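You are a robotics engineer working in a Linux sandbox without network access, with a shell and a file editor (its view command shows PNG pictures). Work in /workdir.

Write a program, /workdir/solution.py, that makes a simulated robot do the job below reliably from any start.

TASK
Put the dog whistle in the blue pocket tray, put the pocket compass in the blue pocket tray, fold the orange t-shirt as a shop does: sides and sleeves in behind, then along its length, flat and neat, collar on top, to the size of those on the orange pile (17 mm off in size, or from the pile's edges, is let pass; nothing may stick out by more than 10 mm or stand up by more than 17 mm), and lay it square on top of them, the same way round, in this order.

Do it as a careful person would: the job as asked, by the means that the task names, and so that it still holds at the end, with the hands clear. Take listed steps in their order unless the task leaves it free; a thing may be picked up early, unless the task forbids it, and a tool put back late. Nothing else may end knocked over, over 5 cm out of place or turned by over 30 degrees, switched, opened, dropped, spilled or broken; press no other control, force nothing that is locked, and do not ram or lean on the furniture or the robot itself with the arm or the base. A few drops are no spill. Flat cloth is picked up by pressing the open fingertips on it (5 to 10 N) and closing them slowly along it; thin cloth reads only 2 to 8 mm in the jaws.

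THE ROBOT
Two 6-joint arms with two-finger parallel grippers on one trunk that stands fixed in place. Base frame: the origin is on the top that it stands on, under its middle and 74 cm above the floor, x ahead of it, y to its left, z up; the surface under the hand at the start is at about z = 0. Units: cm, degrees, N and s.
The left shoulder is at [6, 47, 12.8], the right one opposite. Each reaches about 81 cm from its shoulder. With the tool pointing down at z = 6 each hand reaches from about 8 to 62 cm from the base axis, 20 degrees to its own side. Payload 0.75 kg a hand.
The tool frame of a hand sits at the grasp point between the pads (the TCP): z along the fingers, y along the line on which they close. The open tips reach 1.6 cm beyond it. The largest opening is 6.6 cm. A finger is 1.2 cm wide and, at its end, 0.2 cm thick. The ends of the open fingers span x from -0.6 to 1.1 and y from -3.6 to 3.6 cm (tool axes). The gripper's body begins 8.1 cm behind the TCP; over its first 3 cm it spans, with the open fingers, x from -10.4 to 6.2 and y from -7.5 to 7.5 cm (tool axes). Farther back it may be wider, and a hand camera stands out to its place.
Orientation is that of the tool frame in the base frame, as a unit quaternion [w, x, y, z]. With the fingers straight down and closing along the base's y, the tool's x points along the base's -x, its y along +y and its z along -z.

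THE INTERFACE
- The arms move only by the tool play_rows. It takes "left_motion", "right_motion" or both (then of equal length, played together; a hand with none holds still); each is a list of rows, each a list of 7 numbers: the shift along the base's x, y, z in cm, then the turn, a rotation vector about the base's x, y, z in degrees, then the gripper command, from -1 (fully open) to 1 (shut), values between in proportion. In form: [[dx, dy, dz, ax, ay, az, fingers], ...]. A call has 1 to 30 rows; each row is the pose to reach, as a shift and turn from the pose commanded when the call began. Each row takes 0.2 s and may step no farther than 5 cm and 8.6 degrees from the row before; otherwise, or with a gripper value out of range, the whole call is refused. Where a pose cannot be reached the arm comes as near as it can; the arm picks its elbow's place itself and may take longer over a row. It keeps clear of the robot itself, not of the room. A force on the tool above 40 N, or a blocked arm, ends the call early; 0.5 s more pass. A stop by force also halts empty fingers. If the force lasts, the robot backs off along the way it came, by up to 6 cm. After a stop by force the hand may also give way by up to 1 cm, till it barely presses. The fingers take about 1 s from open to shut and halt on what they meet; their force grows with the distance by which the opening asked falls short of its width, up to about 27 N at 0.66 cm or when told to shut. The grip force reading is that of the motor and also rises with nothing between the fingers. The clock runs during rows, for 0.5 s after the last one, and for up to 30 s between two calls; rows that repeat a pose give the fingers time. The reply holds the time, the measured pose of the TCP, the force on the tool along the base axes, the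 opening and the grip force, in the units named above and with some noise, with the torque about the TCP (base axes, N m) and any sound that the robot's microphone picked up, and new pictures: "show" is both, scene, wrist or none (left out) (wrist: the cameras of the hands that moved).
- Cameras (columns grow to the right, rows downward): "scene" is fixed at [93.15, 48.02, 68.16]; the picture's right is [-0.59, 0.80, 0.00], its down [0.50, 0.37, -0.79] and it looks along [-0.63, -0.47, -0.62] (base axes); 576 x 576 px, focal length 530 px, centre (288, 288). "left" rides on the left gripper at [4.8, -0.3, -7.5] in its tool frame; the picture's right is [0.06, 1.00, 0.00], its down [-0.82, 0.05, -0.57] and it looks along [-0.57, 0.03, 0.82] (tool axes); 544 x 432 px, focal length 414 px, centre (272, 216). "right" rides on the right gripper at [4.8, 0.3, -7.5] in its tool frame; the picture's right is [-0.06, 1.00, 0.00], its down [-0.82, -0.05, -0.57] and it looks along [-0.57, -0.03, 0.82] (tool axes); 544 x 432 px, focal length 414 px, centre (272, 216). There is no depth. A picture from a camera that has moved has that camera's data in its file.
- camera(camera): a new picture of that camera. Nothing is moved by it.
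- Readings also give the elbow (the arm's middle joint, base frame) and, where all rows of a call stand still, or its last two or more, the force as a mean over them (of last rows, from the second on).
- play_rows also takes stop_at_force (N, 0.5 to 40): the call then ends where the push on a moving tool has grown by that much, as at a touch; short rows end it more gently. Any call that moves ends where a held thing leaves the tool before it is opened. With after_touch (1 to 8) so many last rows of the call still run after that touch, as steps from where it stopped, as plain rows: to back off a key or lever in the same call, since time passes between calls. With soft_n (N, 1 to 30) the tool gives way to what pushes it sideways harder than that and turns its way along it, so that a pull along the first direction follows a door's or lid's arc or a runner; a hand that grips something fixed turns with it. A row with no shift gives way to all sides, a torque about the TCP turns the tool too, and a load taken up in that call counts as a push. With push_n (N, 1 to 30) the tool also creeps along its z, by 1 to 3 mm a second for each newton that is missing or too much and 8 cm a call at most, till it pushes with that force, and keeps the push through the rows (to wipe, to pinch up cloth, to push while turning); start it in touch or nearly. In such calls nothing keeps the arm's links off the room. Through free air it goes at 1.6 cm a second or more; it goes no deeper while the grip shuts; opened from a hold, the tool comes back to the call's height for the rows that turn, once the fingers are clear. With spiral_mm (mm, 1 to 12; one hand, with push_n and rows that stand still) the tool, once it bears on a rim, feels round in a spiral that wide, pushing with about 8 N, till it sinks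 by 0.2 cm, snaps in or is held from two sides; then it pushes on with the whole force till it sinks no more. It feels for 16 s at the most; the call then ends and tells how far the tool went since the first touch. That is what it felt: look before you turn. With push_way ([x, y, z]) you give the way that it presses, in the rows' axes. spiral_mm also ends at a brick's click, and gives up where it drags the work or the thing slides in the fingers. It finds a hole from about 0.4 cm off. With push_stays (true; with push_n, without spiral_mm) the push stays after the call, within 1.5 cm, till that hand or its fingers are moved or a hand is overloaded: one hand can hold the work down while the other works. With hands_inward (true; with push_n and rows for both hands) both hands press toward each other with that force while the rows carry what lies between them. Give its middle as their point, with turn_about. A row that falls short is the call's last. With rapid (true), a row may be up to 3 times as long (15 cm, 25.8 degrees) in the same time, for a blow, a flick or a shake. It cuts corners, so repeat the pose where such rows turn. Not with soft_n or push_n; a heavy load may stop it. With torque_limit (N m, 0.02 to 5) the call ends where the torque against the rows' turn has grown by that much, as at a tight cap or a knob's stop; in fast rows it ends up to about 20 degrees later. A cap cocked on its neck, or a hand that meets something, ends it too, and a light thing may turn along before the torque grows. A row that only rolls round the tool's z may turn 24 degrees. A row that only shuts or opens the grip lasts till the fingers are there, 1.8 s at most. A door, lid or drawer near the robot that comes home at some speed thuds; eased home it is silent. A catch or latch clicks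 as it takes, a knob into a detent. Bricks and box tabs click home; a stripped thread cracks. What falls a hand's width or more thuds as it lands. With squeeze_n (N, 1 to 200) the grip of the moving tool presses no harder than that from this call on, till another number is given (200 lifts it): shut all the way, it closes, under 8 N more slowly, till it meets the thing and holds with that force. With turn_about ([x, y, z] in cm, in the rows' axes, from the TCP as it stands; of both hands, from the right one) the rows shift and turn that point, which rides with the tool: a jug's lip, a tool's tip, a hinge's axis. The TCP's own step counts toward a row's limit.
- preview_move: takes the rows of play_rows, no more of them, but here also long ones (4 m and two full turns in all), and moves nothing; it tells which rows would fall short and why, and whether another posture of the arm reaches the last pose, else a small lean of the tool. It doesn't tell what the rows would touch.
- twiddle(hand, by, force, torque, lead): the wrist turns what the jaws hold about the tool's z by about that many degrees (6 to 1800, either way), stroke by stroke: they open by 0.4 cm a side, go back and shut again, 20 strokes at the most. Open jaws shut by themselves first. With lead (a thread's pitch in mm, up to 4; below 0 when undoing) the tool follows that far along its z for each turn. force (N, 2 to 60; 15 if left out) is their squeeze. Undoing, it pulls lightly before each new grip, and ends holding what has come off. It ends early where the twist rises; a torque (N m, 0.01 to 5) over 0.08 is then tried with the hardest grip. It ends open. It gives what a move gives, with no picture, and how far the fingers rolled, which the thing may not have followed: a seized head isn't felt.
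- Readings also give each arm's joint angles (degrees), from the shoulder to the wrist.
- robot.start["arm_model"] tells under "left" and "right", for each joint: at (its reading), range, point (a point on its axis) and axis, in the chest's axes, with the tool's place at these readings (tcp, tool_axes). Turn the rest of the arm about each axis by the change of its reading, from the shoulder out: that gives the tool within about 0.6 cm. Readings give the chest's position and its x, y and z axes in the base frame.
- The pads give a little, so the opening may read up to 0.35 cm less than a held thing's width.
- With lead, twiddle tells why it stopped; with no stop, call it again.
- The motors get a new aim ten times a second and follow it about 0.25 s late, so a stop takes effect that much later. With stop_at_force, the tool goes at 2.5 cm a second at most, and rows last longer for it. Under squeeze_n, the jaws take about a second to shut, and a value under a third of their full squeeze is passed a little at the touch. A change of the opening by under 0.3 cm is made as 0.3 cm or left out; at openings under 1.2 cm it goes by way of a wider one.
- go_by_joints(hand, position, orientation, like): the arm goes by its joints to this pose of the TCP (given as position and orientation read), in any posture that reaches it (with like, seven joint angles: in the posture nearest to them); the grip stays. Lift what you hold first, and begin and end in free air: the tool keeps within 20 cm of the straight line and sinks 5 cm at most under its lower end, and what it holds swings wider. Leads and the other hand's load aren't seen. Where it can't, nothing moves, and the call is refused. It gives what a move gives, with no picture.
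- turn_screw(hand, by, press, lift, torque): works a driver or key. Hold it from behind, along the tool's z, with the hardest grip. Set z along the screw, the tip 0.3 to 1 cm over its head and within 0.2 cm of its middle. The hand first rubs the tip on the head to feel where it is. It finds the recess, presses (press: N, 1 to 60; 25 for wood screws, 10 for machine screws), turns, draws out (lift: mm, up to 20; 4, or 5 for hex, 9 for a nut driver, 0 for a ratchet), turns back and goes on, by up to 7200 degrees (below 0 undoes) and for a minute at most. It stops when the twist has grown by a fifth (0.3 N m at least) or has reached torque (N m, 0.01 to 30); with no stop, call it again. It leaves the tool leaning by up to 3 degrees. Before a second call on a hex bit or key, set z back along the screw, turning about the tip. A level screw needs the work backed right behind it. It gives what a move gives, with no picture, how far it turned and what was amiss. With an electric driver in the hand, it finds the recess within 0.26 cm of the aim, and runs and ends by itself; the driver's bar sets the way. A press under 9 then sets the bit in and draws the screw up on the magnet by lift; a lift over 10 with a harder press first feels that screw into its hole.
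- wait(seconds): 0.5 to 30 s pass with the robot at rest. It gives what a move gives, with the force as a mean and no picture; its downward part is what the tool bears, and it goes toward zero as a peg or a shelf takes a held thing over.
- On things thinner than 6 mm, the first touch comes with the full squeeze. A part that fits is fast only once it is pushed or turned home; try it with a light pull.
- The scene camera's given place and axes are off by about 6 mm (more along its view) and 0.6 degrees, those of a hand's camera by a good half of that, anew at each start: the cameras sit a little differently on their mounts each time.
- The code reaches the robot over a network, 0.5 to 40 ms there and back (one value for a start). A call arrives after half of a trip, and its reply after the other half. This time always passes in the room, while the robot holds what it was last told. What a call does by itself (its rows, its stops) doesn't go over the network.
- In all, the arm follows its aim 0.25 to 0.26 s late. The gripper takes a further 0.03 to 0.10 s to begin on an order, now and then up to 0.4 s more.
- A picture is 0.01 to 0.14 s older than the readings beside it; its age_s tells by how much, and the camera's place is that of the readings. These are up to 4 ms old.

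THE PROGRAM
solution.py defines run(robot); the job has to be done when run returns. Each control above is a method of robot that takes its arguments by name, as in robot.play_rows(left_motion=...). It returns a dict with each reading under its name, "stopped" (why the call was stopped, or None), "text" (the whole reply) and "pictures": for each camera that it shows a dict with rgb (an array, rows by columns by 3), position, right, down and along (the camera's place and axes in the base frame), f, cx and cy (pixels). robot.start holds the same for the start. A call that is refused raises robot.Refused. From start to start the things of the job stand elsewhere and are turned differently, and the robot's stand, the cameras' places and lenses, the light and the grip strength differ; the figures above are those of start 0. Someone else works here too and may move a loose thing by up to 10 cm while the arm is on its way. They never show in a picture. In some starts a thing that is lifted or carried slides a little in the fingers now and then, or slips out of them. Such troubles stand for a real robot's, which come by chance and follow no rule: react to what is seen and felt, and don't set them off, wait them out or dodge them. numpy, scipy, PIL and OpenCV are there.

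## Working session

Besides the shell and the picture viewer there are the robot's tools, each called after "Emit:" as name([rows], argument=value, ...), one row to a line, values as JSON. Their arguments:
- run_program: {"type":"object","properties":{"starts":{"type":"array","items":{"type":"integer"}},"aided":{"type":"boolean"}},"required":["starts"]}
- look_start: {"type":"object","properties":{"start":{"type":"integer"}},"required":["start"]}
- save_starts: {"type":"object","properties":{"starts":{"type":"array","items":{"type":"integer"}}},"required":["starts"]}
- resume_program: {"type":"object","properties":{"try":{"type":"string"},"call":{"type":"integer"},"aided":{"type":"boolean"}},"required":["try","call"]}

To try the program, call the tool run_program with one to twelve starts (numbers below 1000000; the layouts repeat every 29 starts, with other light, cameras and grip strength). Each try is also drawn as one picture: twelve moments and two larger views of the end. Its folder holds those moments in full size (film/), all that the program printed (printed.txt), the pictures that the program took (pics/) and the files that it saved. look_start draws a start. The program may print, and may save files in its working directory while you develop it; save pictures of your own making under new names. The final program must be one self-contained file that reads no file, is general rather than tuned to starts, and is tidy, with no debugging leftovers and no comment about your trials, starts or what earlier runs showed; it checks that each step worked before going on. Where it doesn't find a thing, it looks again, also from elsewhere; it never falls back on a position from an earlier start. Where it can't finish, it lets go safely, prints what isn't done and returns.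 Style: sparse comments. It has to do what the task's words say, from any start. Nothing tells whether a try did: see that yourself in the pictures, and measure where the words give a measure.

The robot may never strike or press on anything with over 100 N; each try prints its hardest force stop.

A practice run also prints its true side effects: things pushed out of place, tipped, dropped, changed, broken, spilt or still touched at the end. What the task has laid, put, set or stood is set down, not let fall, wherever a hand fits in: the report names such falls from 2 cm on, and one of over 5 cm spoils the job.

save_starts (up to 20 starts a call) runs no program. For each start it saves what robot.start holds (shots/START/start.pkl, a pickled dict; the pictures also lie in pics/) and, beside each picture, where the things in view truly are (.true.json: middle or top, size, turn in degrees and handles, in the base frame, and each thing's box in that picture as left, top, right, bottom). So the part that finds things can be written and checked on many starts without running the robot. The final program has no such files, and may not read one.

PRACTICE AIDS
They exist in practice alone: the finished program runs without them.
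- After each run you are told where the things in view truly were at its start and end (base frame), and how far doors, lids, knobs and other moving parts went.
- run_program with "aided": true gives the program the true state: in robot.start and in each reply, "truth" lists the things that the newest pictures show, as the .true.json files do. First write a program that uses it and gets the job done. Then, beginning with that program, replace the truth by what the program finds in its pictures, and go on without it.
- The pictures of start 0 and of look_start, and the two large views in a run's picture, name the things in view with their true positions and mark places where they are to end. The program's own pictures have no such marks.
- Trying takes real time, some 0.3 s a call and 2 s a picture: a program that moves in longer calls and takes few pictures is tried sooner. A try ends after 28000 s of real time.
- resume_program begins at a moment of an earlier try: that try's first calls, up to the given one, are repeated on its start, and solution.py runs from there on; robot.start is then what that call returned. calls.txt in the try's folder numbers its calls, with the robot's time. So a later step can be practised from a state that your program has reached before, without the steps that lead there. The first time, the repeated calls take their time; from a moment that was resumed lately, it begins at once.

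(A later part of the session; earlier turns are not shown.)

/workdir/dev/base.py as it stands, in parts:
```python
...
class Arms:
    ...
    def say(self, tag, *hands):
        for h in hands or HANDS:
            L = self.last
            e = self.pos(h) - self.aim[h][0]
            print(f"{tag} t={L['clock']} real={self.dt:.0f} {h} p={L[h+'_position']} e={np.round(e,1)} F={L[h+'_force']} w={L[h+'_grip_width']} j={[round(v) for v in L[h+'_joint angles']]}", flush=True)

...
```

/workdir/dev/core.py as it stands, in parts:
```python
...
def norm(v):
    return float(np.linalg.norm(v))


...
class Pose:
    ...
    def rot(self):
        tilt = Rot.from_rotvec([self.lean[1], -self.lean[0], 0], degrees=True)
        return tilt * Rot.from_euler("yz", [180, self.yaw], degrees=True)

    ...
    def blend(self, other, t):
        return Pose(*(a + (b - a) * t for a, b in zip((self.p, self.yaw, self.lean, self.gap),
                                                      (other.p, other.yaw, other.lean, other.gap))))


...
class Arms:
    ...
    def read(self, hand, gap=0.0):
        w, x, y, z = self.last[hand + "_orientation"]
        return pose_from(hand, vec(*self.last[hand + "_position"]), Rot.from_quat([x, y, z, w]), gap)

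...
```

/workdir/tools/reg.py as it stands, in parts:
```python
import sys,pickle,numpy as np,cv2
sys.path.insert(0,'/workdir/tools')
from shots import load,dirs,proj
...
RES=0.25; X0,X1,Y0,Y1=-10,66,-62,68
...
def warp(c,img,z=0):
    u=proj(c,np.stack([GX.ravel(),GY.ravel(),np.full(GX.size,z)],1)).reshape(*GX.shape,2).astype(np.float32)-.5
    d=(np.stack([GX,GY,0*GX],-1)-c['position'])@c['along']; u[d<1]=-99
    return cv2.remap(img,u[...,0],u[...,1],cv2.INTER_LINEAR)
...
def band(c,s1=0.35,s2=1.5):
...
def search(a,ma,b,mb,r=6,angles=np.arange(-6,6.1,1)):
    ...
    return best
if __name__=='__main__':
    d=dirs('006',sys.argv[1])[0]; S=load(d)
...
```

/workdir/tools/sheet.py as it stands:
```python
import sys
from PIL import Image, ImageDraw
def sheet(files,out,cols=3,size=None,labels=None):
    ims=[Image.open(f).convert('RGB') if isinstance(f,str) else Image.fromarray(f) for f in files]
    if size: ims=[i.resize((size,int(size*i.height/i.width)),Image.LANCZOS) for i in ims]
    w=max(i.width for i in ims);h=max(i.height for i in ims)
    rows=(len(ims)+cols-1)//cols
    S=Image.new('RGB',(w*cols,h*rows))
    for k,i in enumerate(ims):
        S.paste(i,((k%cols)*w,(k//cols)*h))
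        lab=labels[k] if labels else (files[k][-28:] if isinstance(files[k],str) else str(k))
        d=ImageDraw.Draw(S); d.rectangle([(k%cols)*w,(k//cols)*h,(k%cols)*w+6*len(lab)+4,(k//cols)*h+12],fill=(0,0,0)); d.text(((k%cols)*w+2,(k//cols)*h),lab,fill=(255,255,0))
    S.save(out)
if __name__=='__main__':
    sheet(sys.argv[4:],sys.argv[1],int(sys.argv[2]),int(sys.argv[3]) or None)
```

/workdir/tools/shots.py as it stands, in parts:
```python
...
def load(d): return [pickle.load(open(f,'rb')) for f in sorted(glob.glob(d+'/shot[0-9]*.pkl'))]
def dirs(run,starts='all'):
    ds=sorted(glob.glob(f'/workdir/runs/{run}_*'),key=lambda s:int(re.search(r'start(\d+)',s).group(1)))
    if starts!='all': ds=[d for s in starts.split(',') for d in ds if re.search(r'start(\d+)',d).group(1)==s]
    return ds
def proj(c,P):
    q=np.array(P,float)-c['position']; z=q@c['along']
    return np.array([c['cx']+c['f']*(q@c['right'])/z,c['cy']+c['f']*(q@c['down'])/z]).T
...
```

View /workdir/view/a.png

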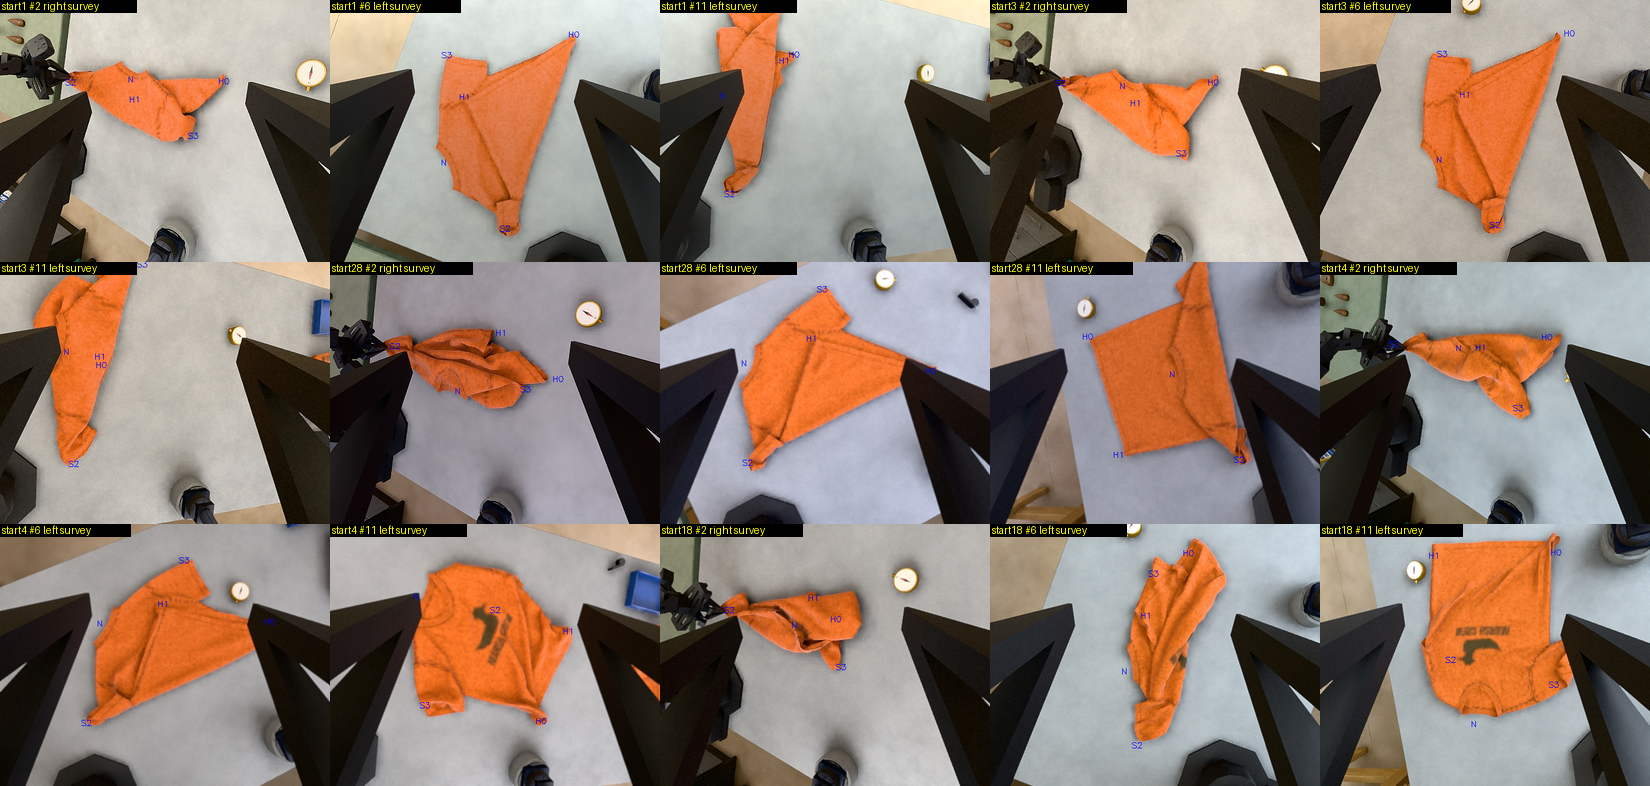

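View /workdir/start0/pics/000_scene.png

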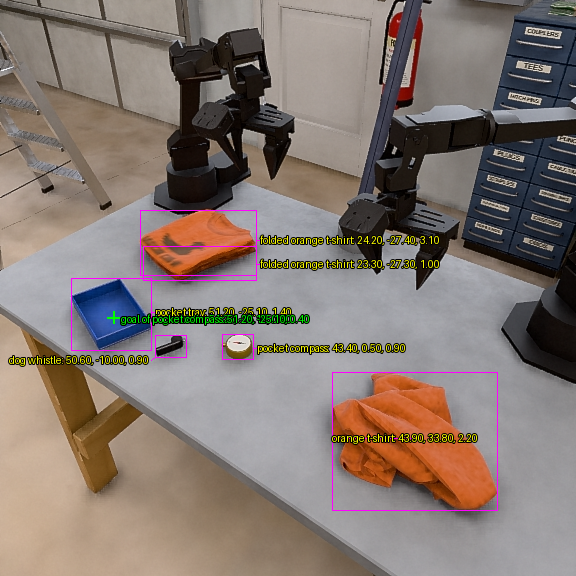

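```bash
cd /workdir && cat > tools/ba.py <<'EOF'
import sys,pickle,numpy as np,cv2,time
sys.path.insert(0,'/workdir/tools')
from reg import *
from scipy.optimize import least_squares
from scipy.sparse import lil_matrix
def moved(c,x):
    R=Rot.from_rotvec(x[3:],degrees=True); d=dict(c); d['position']=np.array(c['position'])+x[:3]
    for k in('right','down','along'): d[k]=R.apply(np.array(c[k]))
    return d
def ground(c,u,z=0):
    r=c['along']+((u[:,0]-c['cx'])/c['f'])[:,None]*c['right']+((u[:,1]-c['cy'])/c['f'])[:,None]*c['down']
    return (c['position']+r*((z-c['position'][2])/r[:,2])[:,None])[:,:2]
def patches(a,ma,b,mb,size=32,r=6,thr=.45):
    both=ma*mb; out=[]
    cov=cv2.blur(both,(size,size))
    h=size//2
    for i in range(h+r,a.shape[0]-h-r,h+4):
        for j in range(h+r,a.shape[1]-h-r,h+4):
            if cov[i,j]<.7: continue
            A=a[i-h:i+h,j-h:j+h]; B=b[i-h-r:i+h+r,j-h-r:j+h+r]
            num=cv2.matchTemplate(B,A,cv2.TM_CCORR)
            e1=cv2.matchTemplate(B*B,ma[i-h:i+h,j-h:j+h],cv2.TM_CCORR); e2=cv2.matchTemplate(mb[i-h-r:i+h+r,j-h-r:j+h+r],A*A,cv2.TM_CCORR)
            s=num/np.sqrt(np.maximum(e1*e2,1)); k=np.unravel_index(s.argmax(),s.shape)
            if s[k]<thr or min(k)==0 or max(k)==2*r: continue
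            p,q=k; f=lambda a,b,c:.5*(a-c)/(a-2*b+c)
            d=np.array([p-r+f(s[p-1,q],s[k],s[p+1,q]),q-r+f(s[p,q-1],s[k],s[p,q+1])])*RES
            P=np.array([X0+(i-.5)*RES,Y0+(j-.5)*RES]); out.append([*P,*(P+d),s[k]])
    return np.array(out).reshape(-1,5)
def z0(P): return np.c_[P,np.zeros(len(P))]
if __name__=='__main__':
    d=dirs('006',sys.argv[1])[0]; S=load(d)
    for s in S:
        for k in('position','right','down','along'): s['pic'][k]=np.array(s['pic'][k],float)
    sc=[band(s['pic']) for s in S if s['cam']=='scene']
    ref=sum(a for a,m in sc)/np.maximum(1,sum(m for a,m in sc)); mref=np.minimum(1,sum(m for a,m in sc))
    H=[S[0]]+[s for s in S if s['cam']!='scene']
    X=np.zeros((len(H),6)); ok=[0]
    for i,s in enumerate(H[1:],1):
        a,m=band(s['pic']); r=search(a,m,ref,mref)
        if r is None or r[1]<3.6: continue
        ys,xs=np.nonzero(m); c=np.array([X0+ys.mean()*RES,Y0+xs.mean()*RES,0])
        R=Rot.from_euler('z',r[3],degrees=True)
        X[i,:3]=c+R.apply(s['pic']['position']-c)+[r[4],r[5],0]-s['pic']['position']; X[i,5]=r[3]; ok.append(i)
    print(len(ok),'of',len(H))
    for it,(rr,thr) in enumerate(((8,.5),(6,.5),(4,.5),(3,.5))):
        C=[moved(s['pic'],x) for s,x in zip(H,X)]
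        B={i:(band(C[i]) if i else (ref,mref)) for i in ok}; M=[]
        for i in ok:
            for j in ok:
                if j<i and (B[i][1]*B[j][1]).sum()>1000:
                    m=patches(*B[i],*B[j],r=rr,thr=thr)
                    if len(m)>=2: M.append((i,j,proj(C[i],z0(m[:,:2])),proj(C[j],z0(m[:,2:4])),m[:,4]))
        I=np.concatenate([[m[0]]*len(m[4]) for m in M]);J=np.concatenate([[m[1]]*len(m[4]) for m in M]);U=np.vstack([m[2] for m in M]);V=np.vstack([m[3] for m in M])
        def G(X,I,U):
            o=np.zeros((len(I),2))
            for i in ok: o[I==i]=ground(moved(H[i]['pic'],X[i]),U[I==i])
            return o
        for _ in range(6):
            a,b=G(X,I,U),G(X,J,V); r=a-b; w=1/.1/np.sqrt(1+(r**2).sum(1)/.15**2)
            A=np.zeros((len(I),2,X.size))
            for k in range(6):
                D=X.copy();D[:,k]+=1e-3
                A[np.arange(len(I)),:,6*I+k]=(G(D,I,U)-a)/1e-3; A[np.arange(len(I)),:,6*J+k]=-(G(D,J,V)-b)/1e-3
            A=(A*w[:,None,None]).reshape(-1,X.size); pri=np.tile([1,1,1,.3,.3,.3],len(H)).astype(float); pri[:6]=1e3
            X-=np.linalg.solve(A.T@A+np.diag(pri**2),A.T@(r*w[:,None]).ravel()+pri**2*X.ravel()).reshape(-1,6)
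        print(it,len(I),np.percentile(np.linalg.norm(r,axis=1),[50,80,95]).round(3),'scene',(J==0).sum(),np.percentile(np.linalg.norm(r[J==0],axis=1),[50,80,95]).round(3))
    good=np.linalg.norm(r,axis=1)<.25
    pickle.dump(dict(H=[{**s,'pic':{k:v for k,v in s['pic'].items() if k!='rgb'}} for s in H],X=X,ok=ok,I=I[good],J=J[good],U=U[good],V=V[good]),open(f'/tmp/ba{sys.argv[1]}.pkl','wb'))
    for i in ok[1:]:
        s=H[i];h=s['cam'];p=np.array(s['state'][h+'_position']);c=s['pic']['position']
        e=c+X[i,:3]+Rot.from_rotvec(X[i,3:],degrees=True).apply(p-c)-p
        if len(sys.argv)>2: print(i,h[0],p.round(0),np.round(s['state'][h+'_joint angles']).astype(int),'tcp',e.round(1),'rot',X[i,3:].round(1),((I==i)|(J==i))[good].sum())
EOF
time python3 tools/ba.py 5 v; python3 tools/ba.py 10; python3 tools/ba.py 16; python3 -c "
import pickle;d=pickle.load(open('shots/5/start.pkl','rb'));print(d['arm_model'])"
```

```text
< truncated: earlier output is in /tmp/bash_jobs.1000/34197d215a0d/stdout >
20. 18.] [ 69 -11   0 111   1  81 -54] tcp [-0.5 -1.5  0. ] rot [-0.4 -0.5 -3.3] 80
4 l [25. 24. 53.] [  63   -9    0   43  -21  110 -157] tcp [-0.5 -0.7 -0.1] rot [ 0.3 -0.2 -1.4] 556
5 l [38.  2. 16.] [55 37  0 46  0 90 35] tcp [-0.5 -0.3  0.2] rot [-0.7 -0.6 -3.1] 45
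6 l [17.  7. 13.] [75 14  0 90  0 77 76] tcp [-0.5 -0.8  0.2] rot [-0.8 -0.1 -2.6] 190
7 l [17. 10. 20.] [ 73   6   0  89   1  88 -54] tcp [-0.6 -1.1 -0.4] rot [-0.8 -0.1 -1.4] 88
8 l [38. 15. 41.] [  49   10    0   45  -11   96 -165] tcp [-0.5 -0.8  0.2] rot [ 0.2 -0.7 -1.7] 409
9 l [34. -9. 16.] [ 63  41   0  44   1  68 -14] tcp [-0.2 -0.9  0.4] rot [ 0.5 -1.9 -2.6] 24
10 l [21. -1. 18.] [ 72  32   0  53   1  98 -37] tcp [-0.4 -1.2 -0.3] rot [-0.9 -0.2 -2.6] 114
11 l [19. 11. 15.] [70  7  0 96  0 79 59] tcp [-0.7 -0.7  0.1] rot [-0.5  0.  -2.9] 252
12 l [12. 11. 49.] [ 81  -4   0  47  -2 100 147] tcp [-0.9 -0.7  0.2] rot [-0.2 -1.3 -1.8] 606
13 l [28.  6. 14.] [ 61  25   0  73   1  84 -97] tcp [-0.7 -0.8 -0.1] rot [-1.7 -0.5 -1.2] 115
14 l [40. -7. 20.] [ 58  39   0  42   1  66 -27] tcp [-0.2 -1.   0.2] rot [ 0.2 -1.5 -2. ] 25
15 l [41.  1. 19.] [52 37  0 43  1 86 11] tcp [ 0.7 -0.5 -0.1] rot [-1.2  0.8 -3.8] 46
16 l [21. 15. 49.] [ 61  -1   0  41   9 107 152] tcp [-0.8 -1.1  0.1] rot [ 0.2 -1.5 -1.8] 611
17 l [33.  4. 14.] [57 31  0 62  1 86 28] tcp [-0.4 -0.3 -0. ] rot [-1.6 -0.6 -2. ] 84
18 l [18. 11. 17.] [ 71   6   0  92   1  83 -25] tcp [-0.3 -1.  -0. ] rot [-0.5 -0.4 -1.6] 155
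19 l [36. -4. 15.] [59 40  0 46  0 79 59] tcp [-0.5  0.1  0.1] rot [-1.7 -0.4 -4.3] 33
20 l [23. 14. 48.] [ 63  -2   0  46   0 101 163] tcp [-0.8 -1.  -0.3] rot [ 0.4 -1.7 -2.3] 623
21 l [40. 20. 19.] [39 15  0 77  0 88 62] tcp [-0.6 -0.2  1.4] rot [-1.8  0.4 -2.4] 45
22 l [19. 11. 20.] [ 69   5   0  90   1  87 -20] tcp [-0.4 -0.8 -0.1] rot [-0.5 -0.5 -1.5] 214
23 r [30. -5. 22.] [ 60  26   0  54   0 100  36] tcp [-0.9 -1.   0.6] rot [3.4 3.6 0.8] 223
24 r [26.  9. 16.] [ 70  42   0  41   2  80 -27] tcp [-0.7 -1.1  0.6] rot [2.4 3.9 0.2] 133
26 r [30. -8. 42.] [  60    6    0   50   -3   89 -162] tcp [-0.7 -0.9  0.7] rot [2.1 1.7 2.2] 521
27 r [26.  7. 21.] [ 69  36   0  42   1  84 -67] tcp [-0.3 -1.   0.4] rot [2.7 3.7 2. ] 134
28 r [19. -6. 13.] [72 17  0 85  1 79  0] tcp [-1.2 -0.5  0.8] rot [ 2.3  4.1 -0.1] 267
29 r [30.  6. 21.] [66 35  0 44  0 81 44] tcp [-0.9 -0.8  0.3] rot [2.3 2.6 1.7] 152
30 r [ 32. -16.  41.] [ 42   0   0  60  15  95 152] tcp [-0.1 -0.7  1. ] rot [3.5 1.3 2.5] 248
31 r [20. -0. 22.] [ 72  29   0  50   1 103 -78] tcp [-0.6 -0.9  0.4] rot [2.4 4.7 0.7] 66
32 r [28. -3. 18.] [ 63  29   0  57   1  96 -73] tcp [-1.6 -0.7  0.6] rot [3.3 3.4 1.4] 124
33 r [ 24. -14.  15.] [ 61   7   0  96   1  79 -20] tcp [-1.1 -0.6  0.9] rot [2.8 3.6 0.2] 400
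34 r [ 37. -25.  48.] [  39    2    0   39   -7  106 -137] tcp [-0.5 -0.9  0.6] rot [1.7 0.6 3.3] 572
35 r [34.  9. 12.] [64 45  0 45  0 68 70] tcp [-0.3 -1.1  1.1] rot [2.9 3.1 1.2] 112
36 r [21.  4. 10.] [74 39  0 55  0 86 57] tcp [-0.4 -0.1  0.7] rot [ 3.2  4.3 -1.7] 132
37 r [ 31. -16.  15.] [50 10  0 94  0 78 27] tcp [-1.4 -0.1  0.4] rot [ 3.3  2.4 -1.1] 54
38 r [ 14. -11.  49.] [ 75   1   0  38   3 105 139] tcp [-0.7 -0.9  1. ] rot [1.4 1.5 3.7] 420
39 r [40. -1. 19.] [53 37  0 43  1 86 32] tcp [-0.6 -1.3  1. ] rot [4.3 3.2 1. ] 60
40 r [38.  3. 19.] [57 37  0 43  1 80 -1] tcp [-0.4 -1.1  0.3] rot [4.  3.  0.7] 122
41 r [35. -6. 14.] [55 31  0 62  1 88  0] tcp [-0.7 -0.3  0.7] rot [ 4.1  3.1 -0.1] 181
42 r [ 27. -25.  48.] [  51  -15    0   60   -7  101 -157] tcp [-1.2 -0.6  0.6] rot [1.9 1.1 2.4] 442
43 r [ 28. -15.  12.] [ 55   8   0 100   1  71 -13] tcp [-1.2 -0.8  0.7] rot [ 3.5  2.6 -0.1] 287
44 r [28. -8. 20.] [60 17  0 73  1 90 -6] tcp [-1.1 -0.9  0.4] rot [3.2 3.6 0.3] 393
41 of 45
0 5614 [0.146 0.262 0.48 ] scene 763 [0.156 0.291 0.485]
1 6795 [0.132 0.242 0.414] scene 859 [0.145 0.256 0.445]
2 6834 [0.134 0.241 0.404] scene 874 [0.148 0.251 0.422]
3 6756 [0.133 0.244 0.39 ] scene 877 [0.151 0.254 0.396]
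Still running in the background as job /tmp/bash_jobs.1000/34197d215a0d (pid 2008).
real	3m6.703s
user	3m32.212s
sys	0m2.070s
```

```bash
cd /workdir && sleep 45; head -c 900 /tmp/bash_jobs.1000/34197d215a0d/stdout; echo; tail -8 /tmp/bash_jobs.1000/34197d215a0d/stdout | cut -c1-2500; nproc; uptime
```

```text
44 of 45
0 5773 [0.161 0.272 0.455] scene 821 [0.159 0.268 0.459]
1 6617 [0.147 0.258 0.413] scene 893 [0.141 0.249 0.446]
2 6701 [0.147 0.262 0.422] scene 889 [0.138 0.251 0.408]
3 6584 [0.146 0.26  0.412] scene 882 [0.141 0.258 0.417]
1 l [36. 15. 17.] [ 47  18   0  77   1  86 -43] tcp [-0.6 -0.2 -0. ] rot [-0.8 -0.9 -1.7] 176
2 l [16.  2. 15.] [ 77  22   0  73   1  86 -91] tcp [-0.  -0.5  0.2] rot [-2.1 -0.6 -5. ] 22
3 l [16. 20. 18.] [ 69 -11   0 111   1  81 -54] tcp [-0.5 -1.5  0. ] rot [-0.4 -0.5 -3.3] 80
4 l [25. 24. 53.] [  63   -9    0   43  -21  110 -157] tcp [-0.5 -0.7 -0.1] rot [ 0.3 -0.2 -1.4] 556
5 l [38.  2. 16.] [55 37  0 46  0 90 35] tcp [-0.5 -0.3  0.2] rot [-0.7 -0.6 -3.1] 45
6 l [17.  7. 13.] [75 14  0 90  0 77 76] tcp [-0.5 -0.8  0.2] rot [-0.8 -0.1 -2.6] 190
7 l [17. 10. 20.] [ 73   6   0  89   1  88 -54] tcp [-0.6 -1.1 -0.4] rot [-0.8 -0.1 -1.4] 88
8 l [38. 15. 41.
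2 6834 [0.134 0.241 0.404] scene 874 [0.148 0.251 0.422]
3 6756 [0.133 0.244 0.39 ] scene 877 [0.151 0.254 0.396]
45 of 45
0 8751 [0.143 0.253 0.422] scene 1045 [0.206 0.349 0.506]
1 8246 [0.14  0.256 0.431] scene 1021 [0.207 0.349 0.581]
2 8335 [0.139 0.257 0.431] scene 991 [0.199 0.339 0.558]
3 8285 [0.139 0.253 0.406] scene 963 [0.19  0.325 0.492]
{'left': {'at': [49.52, 3.43, 0.0, 75.93, -0.03, 101.26, 49.43], 'range': [[-175.0, 175.0], [-104.0, 70.0], [0.0, 0.0], [2.0, 178.0], [-175.0, 175.0], [-105.0, 126.0], [-175.0, 175.0]], 'point': [[6.0, 47.0, -4.8], [6.0, 47.0, 0.0], [6.0, 47.0, 0.0], [11.03, 41.11, 29.59], [23.79, 26.16, 33.29], [30.17, 18.69, 35.13], [30.1, 18.78, 24.66]], 'axis': [[0.0, 0.0, -1.0], [0.7606, 0.6492, 0.0], [0.0, 0.0, 0.0], [0.7606, 0.6492, 0.0], [-0.6381, 0.7475, -0.1846], [0.7605, 0.6493, 0.0004], [0.0067, -0.0085, 0.9999]], 'slides': [False, False, False, False, False, False, False], 'tcp': [30.04, 18.86, 15.16], 'tool_axes': [[-1.0, 0.0006, 0.0059], [0.0007, 1.0, 0.0085], [-0.0059, 0.0085, -0.9999]]}, 'right': {'at': [54.8, 33.62, 0.0, 40.64, 0.0, 106.58, 54.73], 'range': [[-175.0, 175.0], [-104.0, 70.0], [0.0, 0.0], [2.0, 178.0], [-175.0, 175.0], [-105.0, 126.0], [-175.0, 175.0]], 'point': [[6.0, -47.0, -4.8], [6.0, -47.0, 0.0], [6.0, -47.0, 0.0], [18.43, -29.37, 21.69], [29.53, -13.64, 27.11], [35.08, -5.78, 29.82], [34.99, -5.91, 19.35]], 'axis': [[0.0, 0.0, 1.0], [-0.8171, 0.5765, 0.0], [0.0, 0.0, 0.0], [-0.8171, 0.5765, 0.0], [0.5549, 0.7865, 0.2712], [-0.8171, 0.5765, 0.0], [-0.0086, -0.012, -0.9999]], 'slides': [False, False, False, False, False, False, False], 'tcp': [34.92, -6.02, 9.85], 'tool_axes': [[-1.0, -0.0004, 0.0078], [-0.0005, 0.9999, -0.012], [-0.0078, -0.012, -0.9999]]}}
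2
 01:11:20 up  1:12,  0 users,  load average: 0.54, 0.97, 0.67
```

```bash
cd /workdir && cat > tools/fit.py <<'EOF'
import sys,pickle,numpy as np
sys.path.insert(0,'/workdir/tools')
from ba import moved,ground,Rot
np.set_printoptions(precision=2,suppress=True,linewidth=170)
def chain(am,q):
    R=np.eye(3);t=np.zeros(3);ax=[];pt=[]
    for k in (0,1,3,4,5,6):
        a=R@np.array(am['axis'][k]);p=R@np.array(am['point'][k])+t;a/=np.linalg.norm(a)
        ax.append(a);pt.append(p+[0,0,12.8])
        D=Rot.from_rotvec(a*(q[k]-am['at'][k]),degrees=True).as_matrix();R=D@R;t=D@(t-p)+p
    return np.array(ax),np.array(pt),R@np.array(am['tcp'])+t+[0,0,12.8]
def basis(s,am,model):
    """columns: twist (dp at TCP, rot deg) per parameter, and prior sigmas"""
    h=s['cam'];st=s['state'];p=np.array(st[h+'_position']);w,x,y,z=st[h+'_orientation'];T=Rot.from_quat([x,y,z,w]).as_matrix()
    ax,pt,tcp=chain(am[h],st[h+'_joint angles']);c=s['pic']['position'];B=[];k=np.pi/180
    J=[np.r_[k*np.cross(a,p-o),a] for a,o in zip(ax,pt)]
    if 'j' in model: B+=[(j,s_) for j,s_ in zip(J,(1,1,1,3,3,3))]
    if 'g' in model:
        com=[(pt[1]+pt[2])/2,(pt[2]+pt[4])/2,(pt[4]+p)/2]
        for i in range(1,5):
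            tq=sum(m*np.cross(cm-pt[i],[0,0,-1])@ax[i] for m,cm in list(zip((.8,.7,.9),com))[min(i-1,2):])/30
            B.append((J[i]*tq,2))
    if 'm' in model: B+=[(np.r_[a,0,0,0],.25) for a in T.T]+[(np.r_[k*np.cross(a,p-c),a],.3) for a in T.T]
    if 't' in model: B+=[(np.r_[0,0,0,a],3) for a in T.T]+[(np.r_[a,0,0,0],.4) for a in T.T]
    if 'b' in model: B+=[(np.r_[0,0,0,a],3) for a in np.eye(3)]+[(np.r_[a,0,0,0],.6) for a in np.eye(3)]
    if 'r' in model: B+=[(np.r_[0,0,0,a],3) for a in ax]
    M=np.array([b*s_ for b,s_ in B]).T
    M[:3]+=k*np.cross(M[3:].T,c-p).T
    return M
def fit(K,model,own=0.0):
    D=pickle.load(open(f'/tmp/ba{K}.pkl','rb'));H,I,J,U,V=[D[k] for k in 'HIJUV'];am=pickle.load(open(f'/workdir/shots/{K}/start.pkl','rb'))['arm_model']
    n=basis(H[1],am,model).shape[1];N=6+2*n+6*len(H);Ms=np.zeros((len(H),6,N));Ms[0,:,:6]=np.diag([.5,.5,.5,.5,.5,.5])
    for i,s in enumerate(H[1:],1):
        o=6+n*(s['cam']=='right');Ms[i,:,o:o+n]=basis(s,am,model);Ms[i,:,6+2*n+6*i:][:,:6]=np.eye(6)*own
    # linearise about the free solution
    X=D['X']
    def G(X,I,U):
        o=np.zeros((len(I),2))
        for i in D['ok']: o[I==i]=ground(moved(H[i]['pic'],X[i]),U[I==i])
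        return o
    th=np.zeros(N)
    for it in range(3):
        a,b=G(X,I,U),G(X,J,V);A=np.zeros((len(I),2,X.size))
        for k in range(6):
            E=X.copy();E[:,k]+=1e-3
            A[np.arange(len(I)),:,6*I+k]=(G(E,I,U)-a)/1e-3;A[np.arange(len(I)),:,6*J+k]=-(G(E,J,V)-b)/1e-3
        A=A.reshape(-1,X.size)/.3;r=(a-b).ravel()/.3;M=Ms.reshape(-1,N)
        W=M.T@(A.T@A)@M;th=np.linalg.solve(W+np.eye(N),M.T@(A.T@(A@X.ravel()-r)));X=Ms@th
    r=np.linalg.norm(G(X,I,U)-G(X,J,V),axis=1)
    return r,th,X,D,n
if __name__=='__main__':
  for K in (5,10,16):
    for model in sys.argv[1:]:
        r,th,X,D,n=fit(K,model)
        print(K,model,np.percentile(r,[50,90,99]),'prior',(th@th).round(1),'of',6+2*n)
EOF
OMP_NUM_THREADS=1 timeout 500 python3 tools/fit.py j jm jgm tm bm tbm rm rbm jrm jtm jgtbrm
```

```text
5 j [0.43 0.86 1.37] prior 18.1 of 18
5 jm [0.38 0.74 1.12] prior 56.9 of 30
5 jgm [0.35 0.7  1.08] prior 64.0 of 38
5 tm [1.47 2.61 4.17] prior 608.2 of 30
5 bm [0.55 1.14 1.84] prior 376.2 of 30
5 tbm [0.55 1.14 1.82] prior 44.2 of 42
5 rm [0.42 0.81 1.19] prior 84.2 of 30
5 rbm [0.37 0.73 1.09] prior 48.2 of 42
5 jrm [0.33 0.67 1.01] prior 43.5 of 42
5 jtm [0.38 0.74 1.12] prior 46.0 of 42
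5 jgtbrm [0.31 0.61 0.94] prior 130.4 of 74
10 j [0.22 0.46 0.76] prior 13.5 of 18
10 jm [0.16 0.3  0.46] prior 24.6 of 30
10 jgm [0.14 0.29 0.44] prior 28.7 of 38
10 tm [1.77 3.66 6.22] prior 1032.4 of 30
10 bm [0.49 1.06 1.88] prior 189.8 of 30
10 tbm [0.49 1.06 1.88] prior 73.5 of 42
10 rm [0.28 0.56 0.87] prior 50.2 of 30
10 rbm [0.19 0.38 0.63] prior 33.1 of 42
10 jrm [0.14 0.28 0.44] prior 24.8 of 42
10 jtm [0.16 0.3  0.46] prior 21.3 of 42
10 jgtbrm [0.14 0.27 0.42] prior 26.8 of 74
16 j [0.38 0.76 1.17] prior 10.3 of 18
16 jm [0.36 0.73 1.12] prior 25.2 of 30
16 jgm [0.34 0.7  1.07] prior 78.6 of 38
16 tm [0.94 1.73 2.56] prior 488.0 of 30
16 bm [0.42 0.84 1.22] prior 65.4 of 30
16 tbm [0.42 0.84 1.22] prior 25.5 of 42
16 rm [0.4  0.81 1.3 ] prior 15.7 of 30
16 rbm [0.35 0.72 1.14] prior 19.1 of 42
16 jrm [0.33 0.69 1.07] prior 44.1 of 42
16 jtm [0.36 0.72 1.12] prior 48.4 of 42
16 jgtbrm [0.31 0.66 1.04] prior 63.7 of 74
```

```bash
cd /workdir && cat > /tmp/f2.py <<'EOF'
import sys; sys.path.insert(0,'/workdir/tools')
import fit as F
from fit import *
for K in (5,16,10):
    r,th,X,D,n=fit(K,'jm',own=0.5)
    print(K,np.percentile(r,[50,90]),'scene',th[:6]*.5)
    sg=np.array([1,1,1,3,3,3,.25,.25,.25,.3,.3,.3])
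    print(' L',th[6:6+n]*sg);print(' R',th[6+n:6+2*n]*sg)
    own=th[6+2*n:].reshape(-1,6)*.5;H=D['H']
    if K==10: continue
    prev=None
    for i,s in enumerate(H[1:],1):
        h=s['cam'];q=np.array(s['state'][h+'_joint angles'])[[0,1,3,4,5,6]];p=np.array(s['state'][h+'_position']);c=s['pic']['position']
        e=own[i,:3]+np.cross(np.radians(own[i,3:]),p-c)
        cnt=((D['I']==i)|(D['J']==i)).sum()
        if cnt>150 and prev is not None: print(i,h[0],'dq',np.round(q-prev).astype(int),'tcp',e.round(1),'rot',own[i,3:].round(1),cnt,s['pic'].get('age_s'))
        prev=q
EOF
OMP_NUM_THREADS=1 python3 /tmp/f2.py
```

```text
5 [0.12 0.21] scene [-0.15  0.34 -0.75 -0.02 -0.15 -0.14]
 L [-0.01 -0.2   0.22 -0.02 -0.62 -2.43 -0.06  0.15  0.33 -0.16 -0.06  0.01]
 R [-1.54 -0.48  0.26  4.47 -0.85 -1.7   0.03  0.13  0.02 -0.18 -0.05 -0.03]
4 l dq [  -6    2  -68  -22   28 -103] tcp [-0.   0.  -0.7] rot [-0.4  0.8  0.5] 556 0.082
6 l dq [ 20 -23  44   0 -13  41] tcp [ 0.2 -0.   0.2] rot [-0.4  0.1 -0.3] 190 0.091
8 l dq [ -24    4  -44  -12    8 -110] tcp [-0.1  0.1 -0.2] rot [-0.4  0.2  0.3] 409 0.082
11 l dq [ -2 -25  43  -1 -19  96] tcp [-0.   0.   0.2] rot [-0.1  0.3 -0.6] 252 0.073
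12 l dq [ 11 -11 -49  -2  21  88] tcp [-0.   0.2 -0.3] rot [-0.1  0.2  0. ] 606 0.099
16 l dq [  8 -38  -2   8  22 142] tcp [ 0.  -0.1 -0.3] rot [ 0.2 -0.1  0. ] 611 0.104
18 l dq [ 14 -25  30   0  -4 -53] tcp [ 0.2 -0.1 -0. ] rot [ 0.1 -0.2  0.6] 155 0.074
20 l dq [  4 -42   0   0  22 104] tcp [ 0.  -0.  -0.7] rot [ 0.2 -0.3 -0.4] 623 0.1
22 l dq [ 31 -10  13   0  -1 -82] tcp [ 0.1  0.  -0. ] rot [ 0.2 -0.2  0.8] 214 0.08
23 r dq [ -9  21 -36   0  13  56] tcp [-0.1 -0.4 -0.1] rot [ 0.   0.2 -0.4] 223 0.089
26 r dq [ 19 -16 -27  -4   5 -65] tcp [-0.  -0.  -0.2] rot [ 0.  -0.1 -0.3] 521 0.1
28 r dq [  3 -19  44   0  -5  67] tcp [-0.   0.2  0.3] rot [-0.1  0.   0.5] 267 0.082
29 r dq [ -6  18 -41  -1   1  43] tcp [-0.2 -0.2 -0.4] rot [-0.4 -0.2  0.5] 152 0.101
30 r dq [-24 -35  15  15  14 108] tcp [ 0.4  0.1 -0.2] rot [0.1 0.1 0.3] 248 0.082
33 r dq [ -2 -23  39   0 -17  52] tcp [-0.   0.1  0.4] rot [-0.3  0.1  0.9] 400 0.098
34 r dq [ -22   -4  -57   -8   27 -117] tcp [ 0.1  0.  -0.2] rot [-0.1 -0.  -0.1] 572 0.074
38 r dq [ 25  -8 -55   3  27 112] tcp [ 0.4  0.  -0.1] rot [-0.3  0.1  0.3] 420 0.094
41 r dq [-3 -6 19  0  8  2] tcp [0.  0.3 0.2] rot [ 0.3 -0.1 -0.1] 181 0.087
42 r dq [  -4  -46   -2   -8   14 -157] tcp [-0.2  0.3 -0.2] rot [ 0.1  0.  -0.7] 442 0.104
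43 r dq [  4  22  40   8 -30 144] tcp [-0.2 -0.1  0.2] rot [ 0.1 -0.4  1. ] 287 0.099
44 r dq [  5  10 -27   0  18   7] tcp [-0.1 -0.3 -0.2] rot [-0.1  0.1  0. ] 393 0.088
16 [0.11 0.21] scene [-0.47  0.26 -0.18 -0.19 -0.15  0.6 ]
 L [-0.22  0.62 -0.24 -0.13  1.43 -1.54 -0.35  0.05  0.24 -0.05 -0.19  0.01]
 R [ 0.38  0.2   0.33 -1.02  0.35 -0.93 -0.04 -0.09  0.1   0.07  0.07  0.  ]
3 l dq [  7 -35  64   0  -1 -31] tcp [ 0.3 -0.5  0.2] rot [-0.5 -0.2  0.3] 284 0.1
4 l dq [ 11 -12 -62  -1  38 104] tcp [ 0.4  0.2 -0.5] rot [ 0.1  0.2 -0.3] 743 0.082
5 l dq [ -38   43   14    2  -22 -164] tcp [-0.2 -0.   0.6] rot [0.  0.2 1. ] 164 0.088
6 l dq [ 13 -36  49  -1 -13  32] tcp [ 0.3 -0.3  0. ] rot [ 0.2 -0.  -0.2] 336 0.087
8 l dq [ -7 -39  -2   1  14 109] tcp [ 0.2 -0.2 -0.7] rot [ 0.4 -0.1 -0.9] 627 0.102
9 l dq [  10    2   50   -1  -18 -101] tcp [0.2 0.1 0.3] rot [-0.4  0.   0.6] 448 0.076
10 l dq [ -8 -10  10   0   2  19] tcp [ 0.  -0.1 -0.1] rot [ 0.1  0.1 -0.2] 180 0.095
11 l dq [ -18   44  -51    1    9 -168] tcp [-0.1 -0.   0.1] rot [0.2 0.1 0.7] 173 0.09
12 l dq [ 13 -32 -13 -20   8 -67] tcp [ 0.1 -0.2 -0.6] rot [-0.2  0.4  0.6] 704 0.084
15 l dq [  5  -1   8   1  -5 -88] tcp [ 0.1  0.  -0. ] rot [-0.2  0.3  0.8] 161 0.084
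16 l dq [  14  -18  -21  -14    0 -123] tcp [-0.1 -0.1 -0.2] rot [-0.1 -0.2  0.3] 606 0.076
20 l dq [ -6 -51  21  -8   3 -71] tcp [-0.1 -0.1 -0.2] rot [-0.2 -0.1  0.4] 592 0.075
22 l dq [ -7  26 -30   0   3 120] tcp [-0.2 -0.   0.1] rot [ 0.2 -0.  -0.6] 201 0.083
23 r dq [ -3 -27  29   1   0 -79] tcp [ 0.2 -0.   0. ] rot [ 0.2 -0.1 -0.9] 152 0.083
24 r dq [ -1  30 -34   0   4 -18] tcp [-0.3 -0.1  0. ] rot [ 0.2 -0.6 -0.5] 156 0.083
25 r dq [10 -4 -7  0 12 27] tcp [ 0.1 -0.1 -0.4] rot [ 0.3 -0.   0.1] 310 0.092
26 r dq [ -20  -13  -36    6    7 -125] tcp [ 0.   0.  -0.2] rot [ 0.1  0.1 -0.1] 653 0.098
27 r dq [ 10   5  55  -7 -21 190] tcp [-0.   0.2  0.4] rot [0.1 0.  0.8] 251 0.102
28 r dq [ 10  24 -37   1  14 -63] tcp [ 0.  -0.3  0. ] rot [-0.1  0.3 -0.8] 244 0.1
29 r dq [ 0  1 -8  0  4 52] tcp [-0.1  0.   0.1] rot [-0.1  0.3 -0.2] 275 0.098
30 r dq [ 11 -39   8  -5  -4 132] tcp [-0.1  0.1 -0.4] rot [ 0.1 -0.2 -0. ] 576 0.083
31 r dq [ -24   42  -11    5  -10 -215] tcp [-0.3 -0.   0.3] rot [ 0.2  0.3 -0.9] 289 0.087
33 r dq [  5 -22  34   0 -12  43] tcp [0.2 0.3 0.2] rot [-0.2  0.1  0.7] 152 0.086
34 r dq [ -53  -17  -45   -1   24 -102] tcp [0.  0.3 0.1] rot [-0.3 -0.2 -0. ] 384 0.088
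35 r dq [ 32  45  -4   1 -22  55] tcp [-0.1 -0.3  0.3] rot [-0.2 -0.1 -0. ] 450 0.095
36 r dq [ 12  -2   1   0  14 104] tcp [-0.1 -0.1 -0.1] rot [0.1 0.1 0.4] 295 0.092
38 r dq [  9 -13 -38   0  14  77] tcp [ 0.2  0.1 -0.8] rot [-0.6 -0.1  0.6] 473 0.095
39 r dq [ -10   41  -11    1   -1 -246] tcp [-0.1  0.2 -0. ] rot [ 0.1  0.2 -0.5] 310 0.084
40 r dq [16 -4  5  0  8 45] tcp [ 0.4 -0.1  0.4] rot [-0.3 -0.3  0.8] 226 0.093
41 r dq [ -6 -23  38   0 -15  34] tcp [0.1 0.  0. ] rot [0.1 0.2 0.2] 368 0.102
42 r dq [ -16  -11  -31  -15   13 -156] tcp [ 0.   0.3 -0.4] rot [ 0.2  0.4 -0.8] 262 0.091
43 r dq [-2 35 -4 14 -3 70] tcp [-0.2 -0.3  0.2] rot [ 0.3 -0.3  0.4] 238 0.089
44 r dq [ 23   2  -1  -1 -15 173] tcp [-0.   0.1 -0. ] rot [-0.  -0.1  0.3] 300 0.085
10 [0.11 0.2 ] scene [ 0.24 -0.74 -0.53 -0.33 -0.51 -0.03]
 L [-0.18  0.04  0.13  3.04 -1.74 -0.02 -0.   -0.02  0.18  0.08 -0.04  0.  ]
 R [ 0.96  0.45  0.25 -4.66  0.79 -2.52 -0.57 -0.13  0.03 -0.01  0.39 -0.01]
```

```bash
cd /workdir && python3 - <<'EOF'
import re
s=open('tools/fit.py').read()
s=s.replace("    if 'm' in model:","    if 'p' in model: B+=[(j*v,.6) for j,v in zip(J,s['play'])]\n    if 'm' in model:")
s=s.replace("    n=basis(H[1]","""    import runpy;Cc=runpy.run_path('/workdir/dev/core.py');prev={}
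    for s in H[1:]:
        h=s['cam'];st=s['state'];w,x,y,z=st[h+'_orientation'];q=Cc['pose_from'](h,np.array(st[h+'_position']),Rot.from_quat([x,y,z,w]),0)
        p0,pl=prev.get(h,(Cc['facing'](h,np.array([20,45 if h=='left' else -45,35.])),np.zeros(6)))
        def ang(q):
            q=Cc['eased'](h,q) if 0 else q
            j=Cc['joints'](h,q);w=q.p-20*q.rot().apply([0,0,1]);return np.r_[Cc['bearing'](h,w),j[1:]]
        Q=np.array([ang(p0)]+[ang(Cc['eased'](h,p0.blend(q,t))) for t in np.linspace(0,1,9)[1:-1]]+[ang(q)])
        for d in np.diff(Q,axis=0): pl=np.clip(pl+d/1.5,-1,1)
        s['play']=pl;prev[h]=(q,pl)
    n=basis(H[1]""")
s=s.replace("'of',6+2*n)","'of',6+2*n)\n        if 'p' in model: print(th[6:6+n],'\\n',th[6+n:6+2*n])")
open('tools/fit.py','w').write(s)
EOF
OMP_NUM_THREADS=1 timeout 500 python3 tools/fit.py jpm jgpm
```

```text
5 jpm [0.28 0.54 0.83] prior 73.0 of 42
[-0.47 -0.42 -2.42  0.06  0.78 -0.85  0.23  0.1  -0.16  0.06 -0.24  0.51 -0.25  0.35  6.52 -0.79  0.6  -0.73] 
 [-1.56 -1.23  0.48  1.44 -0.23 -0.72 -0.16  0.06 -0.46 -0.02 -0.25 -0.67 -0.88  1.23  0.7   0.03  1.44  0.71]
5 jgpm [0.26 0.51 0.82] prior 95.4 of 50
[-0.43  0.21 -2.56  0.03  0.67 -0.85 -0.14  0.14  2.99  0.32  0.22  0.09 -0.25 -0.08 -0.18  0.43 -0.34  0.49  5.19 -0.64  1.58 -0.51] 
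 [-1.55 -1.48  3.77  1.43 -0.65 -0.75  0.05 -0.81  1.32 -0.44 -0.2   0.01 -0.59  0.08 -0.25 -0.76 -1.25  1.22 -2.53  0.    2.1   1.18]
10 jpm [0.14 0.27 0.42] prior 24.5 of 42
[-0.35 -0.09 -0.2   0.99 -0.43 -0.11  0.01 -0.02 -0.06  0.08 -0.07  0.21  0.25 -0.2   0.66 -0.45  0.27  0.54] 
 [ 0.82  0.49 -0.32 -1.57  0.33 -0.8   0.01 -0.12 -0.2   0.07 -0.06 -0.21 -2.6  -0.76  0.55 -0.21  1.43  0.05]
10 jgpm [0.13 0.26 0.4 ] prior 30.6 of 50
[-0.29 -0.2  -0.35  0.99 -0.39 -0.11 -0.01  0.05  0.98  0.27  0.03 -0.   -0.07  0.03 -0.09  0.17  0.27 -0.13  0.94 -0.33  0.54  0.42] 
 [ 0.93  0.22  1.37 -1.58  0.17 -0.77  0.06 -0.47  1.1  -0.32  0.03 -0.18 -0.25  0.05 -0.1  -0.24 -2.66 -0.64 -0.89 -0.03  1.69  0.01]
16 jpm [0.28 0.55 0.85] prior 45.2 of 42
[-0.05 -0.12 -1.61 -0.13  1.14 -0.52  0.08 -0.06 -0.46  0.22 -0.44  0.64 -0.94 -0.08  4.73 -0.87 -0.39 -0.38] 
 [ 0.46 -0.26 -0.35 -0.28  0.4  -0.23 -0.04 -0.18 -0.22 -0.24  0.1  -0.72 -0.02 -1.15  2.8  -0.77  0.21 -0.64]
16 jgpm [0.28 0.54 0.84] prior 61.4 of 50
[-0.2  -0.96 -1.09 -0.11  1.25 -0.49  0.09 -0.18  2.33  0.22  0.1  -0.12 -0.5   0.15 -0.48  0.57 -1.26 -0.12  5.58 -0.84  0.47  0.1 ] 
 [ 0.56  0.72 -1.51 -0.28  0.42 -0.26 -0.12  0.27  0.79  0.12 -0.07 -0.15 -0.21 -0.11  0.16 -0.74  0.07 -1.17  2.5  -0.89  0.34 -0.3 ]
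```

```bash
cd /workdir && cat > /tmp/f3.py <<'EOF'
import sys; sys.path.insert(0,'/workdir/tools')
from fit import *
for K in (5,16,10):
    D=pickle.load(open(f'/tmp/ba{K}.pkl','rb'))
    print(K,np.mean([s['pic']['age_s'] for s in D['H']]),D['H'][1]['pic'].keys())
    for s in D['H'][1:8]:
        h=s['cam'];st=s['state'];p=np.array(st[h+'_position']);w,x,y,z=st[h+'_orientation'];T=Rot.from_quat([x,y,z,w])
        print('  ',T.inv().apply(s['pic']['position']-p),T.inv().apply(s['pic']['along'])*57.3,s['pic']['f'],st['clock'])
EOF
python3 /tmp/f3.py; grep -h "t=" runs/006_start5/log.txt | head -12
```

```text
5 0.08973333333333335 dict_keys(['position', 'right', 'down', 'along', 'f', 'cx', 'cy', 'age_s'])
   [ 4.72 -0.27 -7.56] [-32.91   1.98  46.86] 413.7 4.7
   [ 4.72 -0.24 -7.58] [-32.79   1.86  46.95] 413.7 6.1
   [ 4.84 -0.34 -7.57] [-32.85   2.05  46.9 ] 413.7 7.3
   [ 4.87 -0.29 -7.61] [-32.79   1.92  46.96] 413.7 9.0
   [ 4.78 -0.33 -7.56] [-32.9    2.08  46.87] 413.7 11.6
   [ 4.88 -0.26 -7.55] [-32.94   2.06  46.84] 413.7 12.7
   [ 4.78 -0.29 -7.59] [-32.83   1.93  46.93] 413.7 14.7
16 0.09015555555555556 dict_keys(['position', 'right', 'down', 'along', 'f', 'cx', 'cy', 'age_s'])
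   [ 4.76 -0.25 -7.54] [-32.82   1.95  46.92] 413.7 5.1
   [ 4.77 -0.34 -7.57] [-32.92   1.99  46.85] 413.7 6.9
   [ 4.81 -0.23 -7.57] [-32.84   2.06  46.9 ] 413.7 8.3
   [ 4.82 -0.36 -7.57] [-32.87   2.02  46.89] 413.7 10.3
   [ 4.79 -0.26 -7.51] [-32.84   2.02  46.92] 413.7 12.2
   [ 4.88 -0.28 -7.55] [-32.86   2.14  46.89] 413.7 13.4
   [ 4.75 -0.29 -7.58] [-32.94   2.11  46.84] 413.7 14.8
10 0.031111111111111114 dict_keys(['position', 'right', 'down', 'along', 'f', 'cx', 'cy', 'age_s'])
   [ 4.79 -0.22 -7.59] [-32.88   1.98  46.88] 413.7 5.1
   [ 4.79 -0.35 -7.62] [-32.97   2.18  46.82] 413.7 7.1
   [ 4.84 -0.27 -7.61] [-32.81   1.93  46.94] 413.7 8.7
   [ 4.89 -0.32 -7.6 ] [-32.88   2.    46.88] 413.7 11.4
   [ 4.77 -0.19 -7.52] [-32.83   1.8   46.93] 413.7 14.4
   [ 4.75 -0.23 -7.57] [-32.87   2.1   46.89] 413.7 15.6
   [ 4.8  -0.24 -7.56] [-32.79   1.94  46.95] 413.7 16.5
 t=1.8 r=2 n=5  r p=[ 20.3 -45.2  35.7] e=[ 0.3 -0.2  0.7] F=[ 1.5  1.9 -4.6] w=6.61
 t=3.1 r=4 n=4  l p=[20.3 44.8 35.4] e=[ 0.3 -0.2  0.4] F=[3.4 1.4 4. ] w=6.61
 t=4.7 r=8 n=5  l p=[36.2 14.7 17. ] e=[-0.5  0.5  0.3] F=[-7.5  7.7 -3.6] w=6.61
 t=6.1 r=12 n=4  l p=[16.5  1.9 15.4] e=[ 0.   0.4 -0.1] F=[-3.9 13.4 -4.4] w=6.61
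 t=7.3 r=15 n=3  l p=[16.3 19.6 18.1] e=[ 0.  -0.3 -0. ] F=[ 2.3 -7.1  2.2] w=6.61
 t=9.0 r=19 n=5  l p=[25.1 24.4 52.9] e=[-0.2 -0.2  0.1] F=[ -2.1   5.5 -13. ] w=6.61
 t=11.6 r=24 n=10  l p=[37.5  2.1 16.4] e=[-0.3  0.3 -0. ] F=[-10.4  16.9  -6.5] w=6.61
 t=12.7 r=27 n=3  l p=[16.9  6.7 13.3] e=[ 0.3  0.  -0.7] F=[  2.8 -11.8   1.4] w=6.61
 t=14.7 r=31 n=7  l p=[16.6 10.4 19.5] e=[-0.2  0.1 -1. ] F=[-0.3 -0.7 -6.8] w=6.61
 t=16.6 r=36 n=5  l p=[38.3 15.4 41.3] e=[-0.1 -0.1 -0. ] F=[ -9.1   9.4 -14.3] w=6.61
 t=18.6 r=41 n=7  l p=[34.1 -9.4 16.1] e=[-0.   0.6 -0.5] F=[-8.6 16.1 -3.5] w=6.61
 t=19.8 r=45 n=3  l p=[20.7 -0.6 18.3] e=[ 0.2 -0.3 -1.5] F=[  5.1 -17.7   3.5] w=6.61
```

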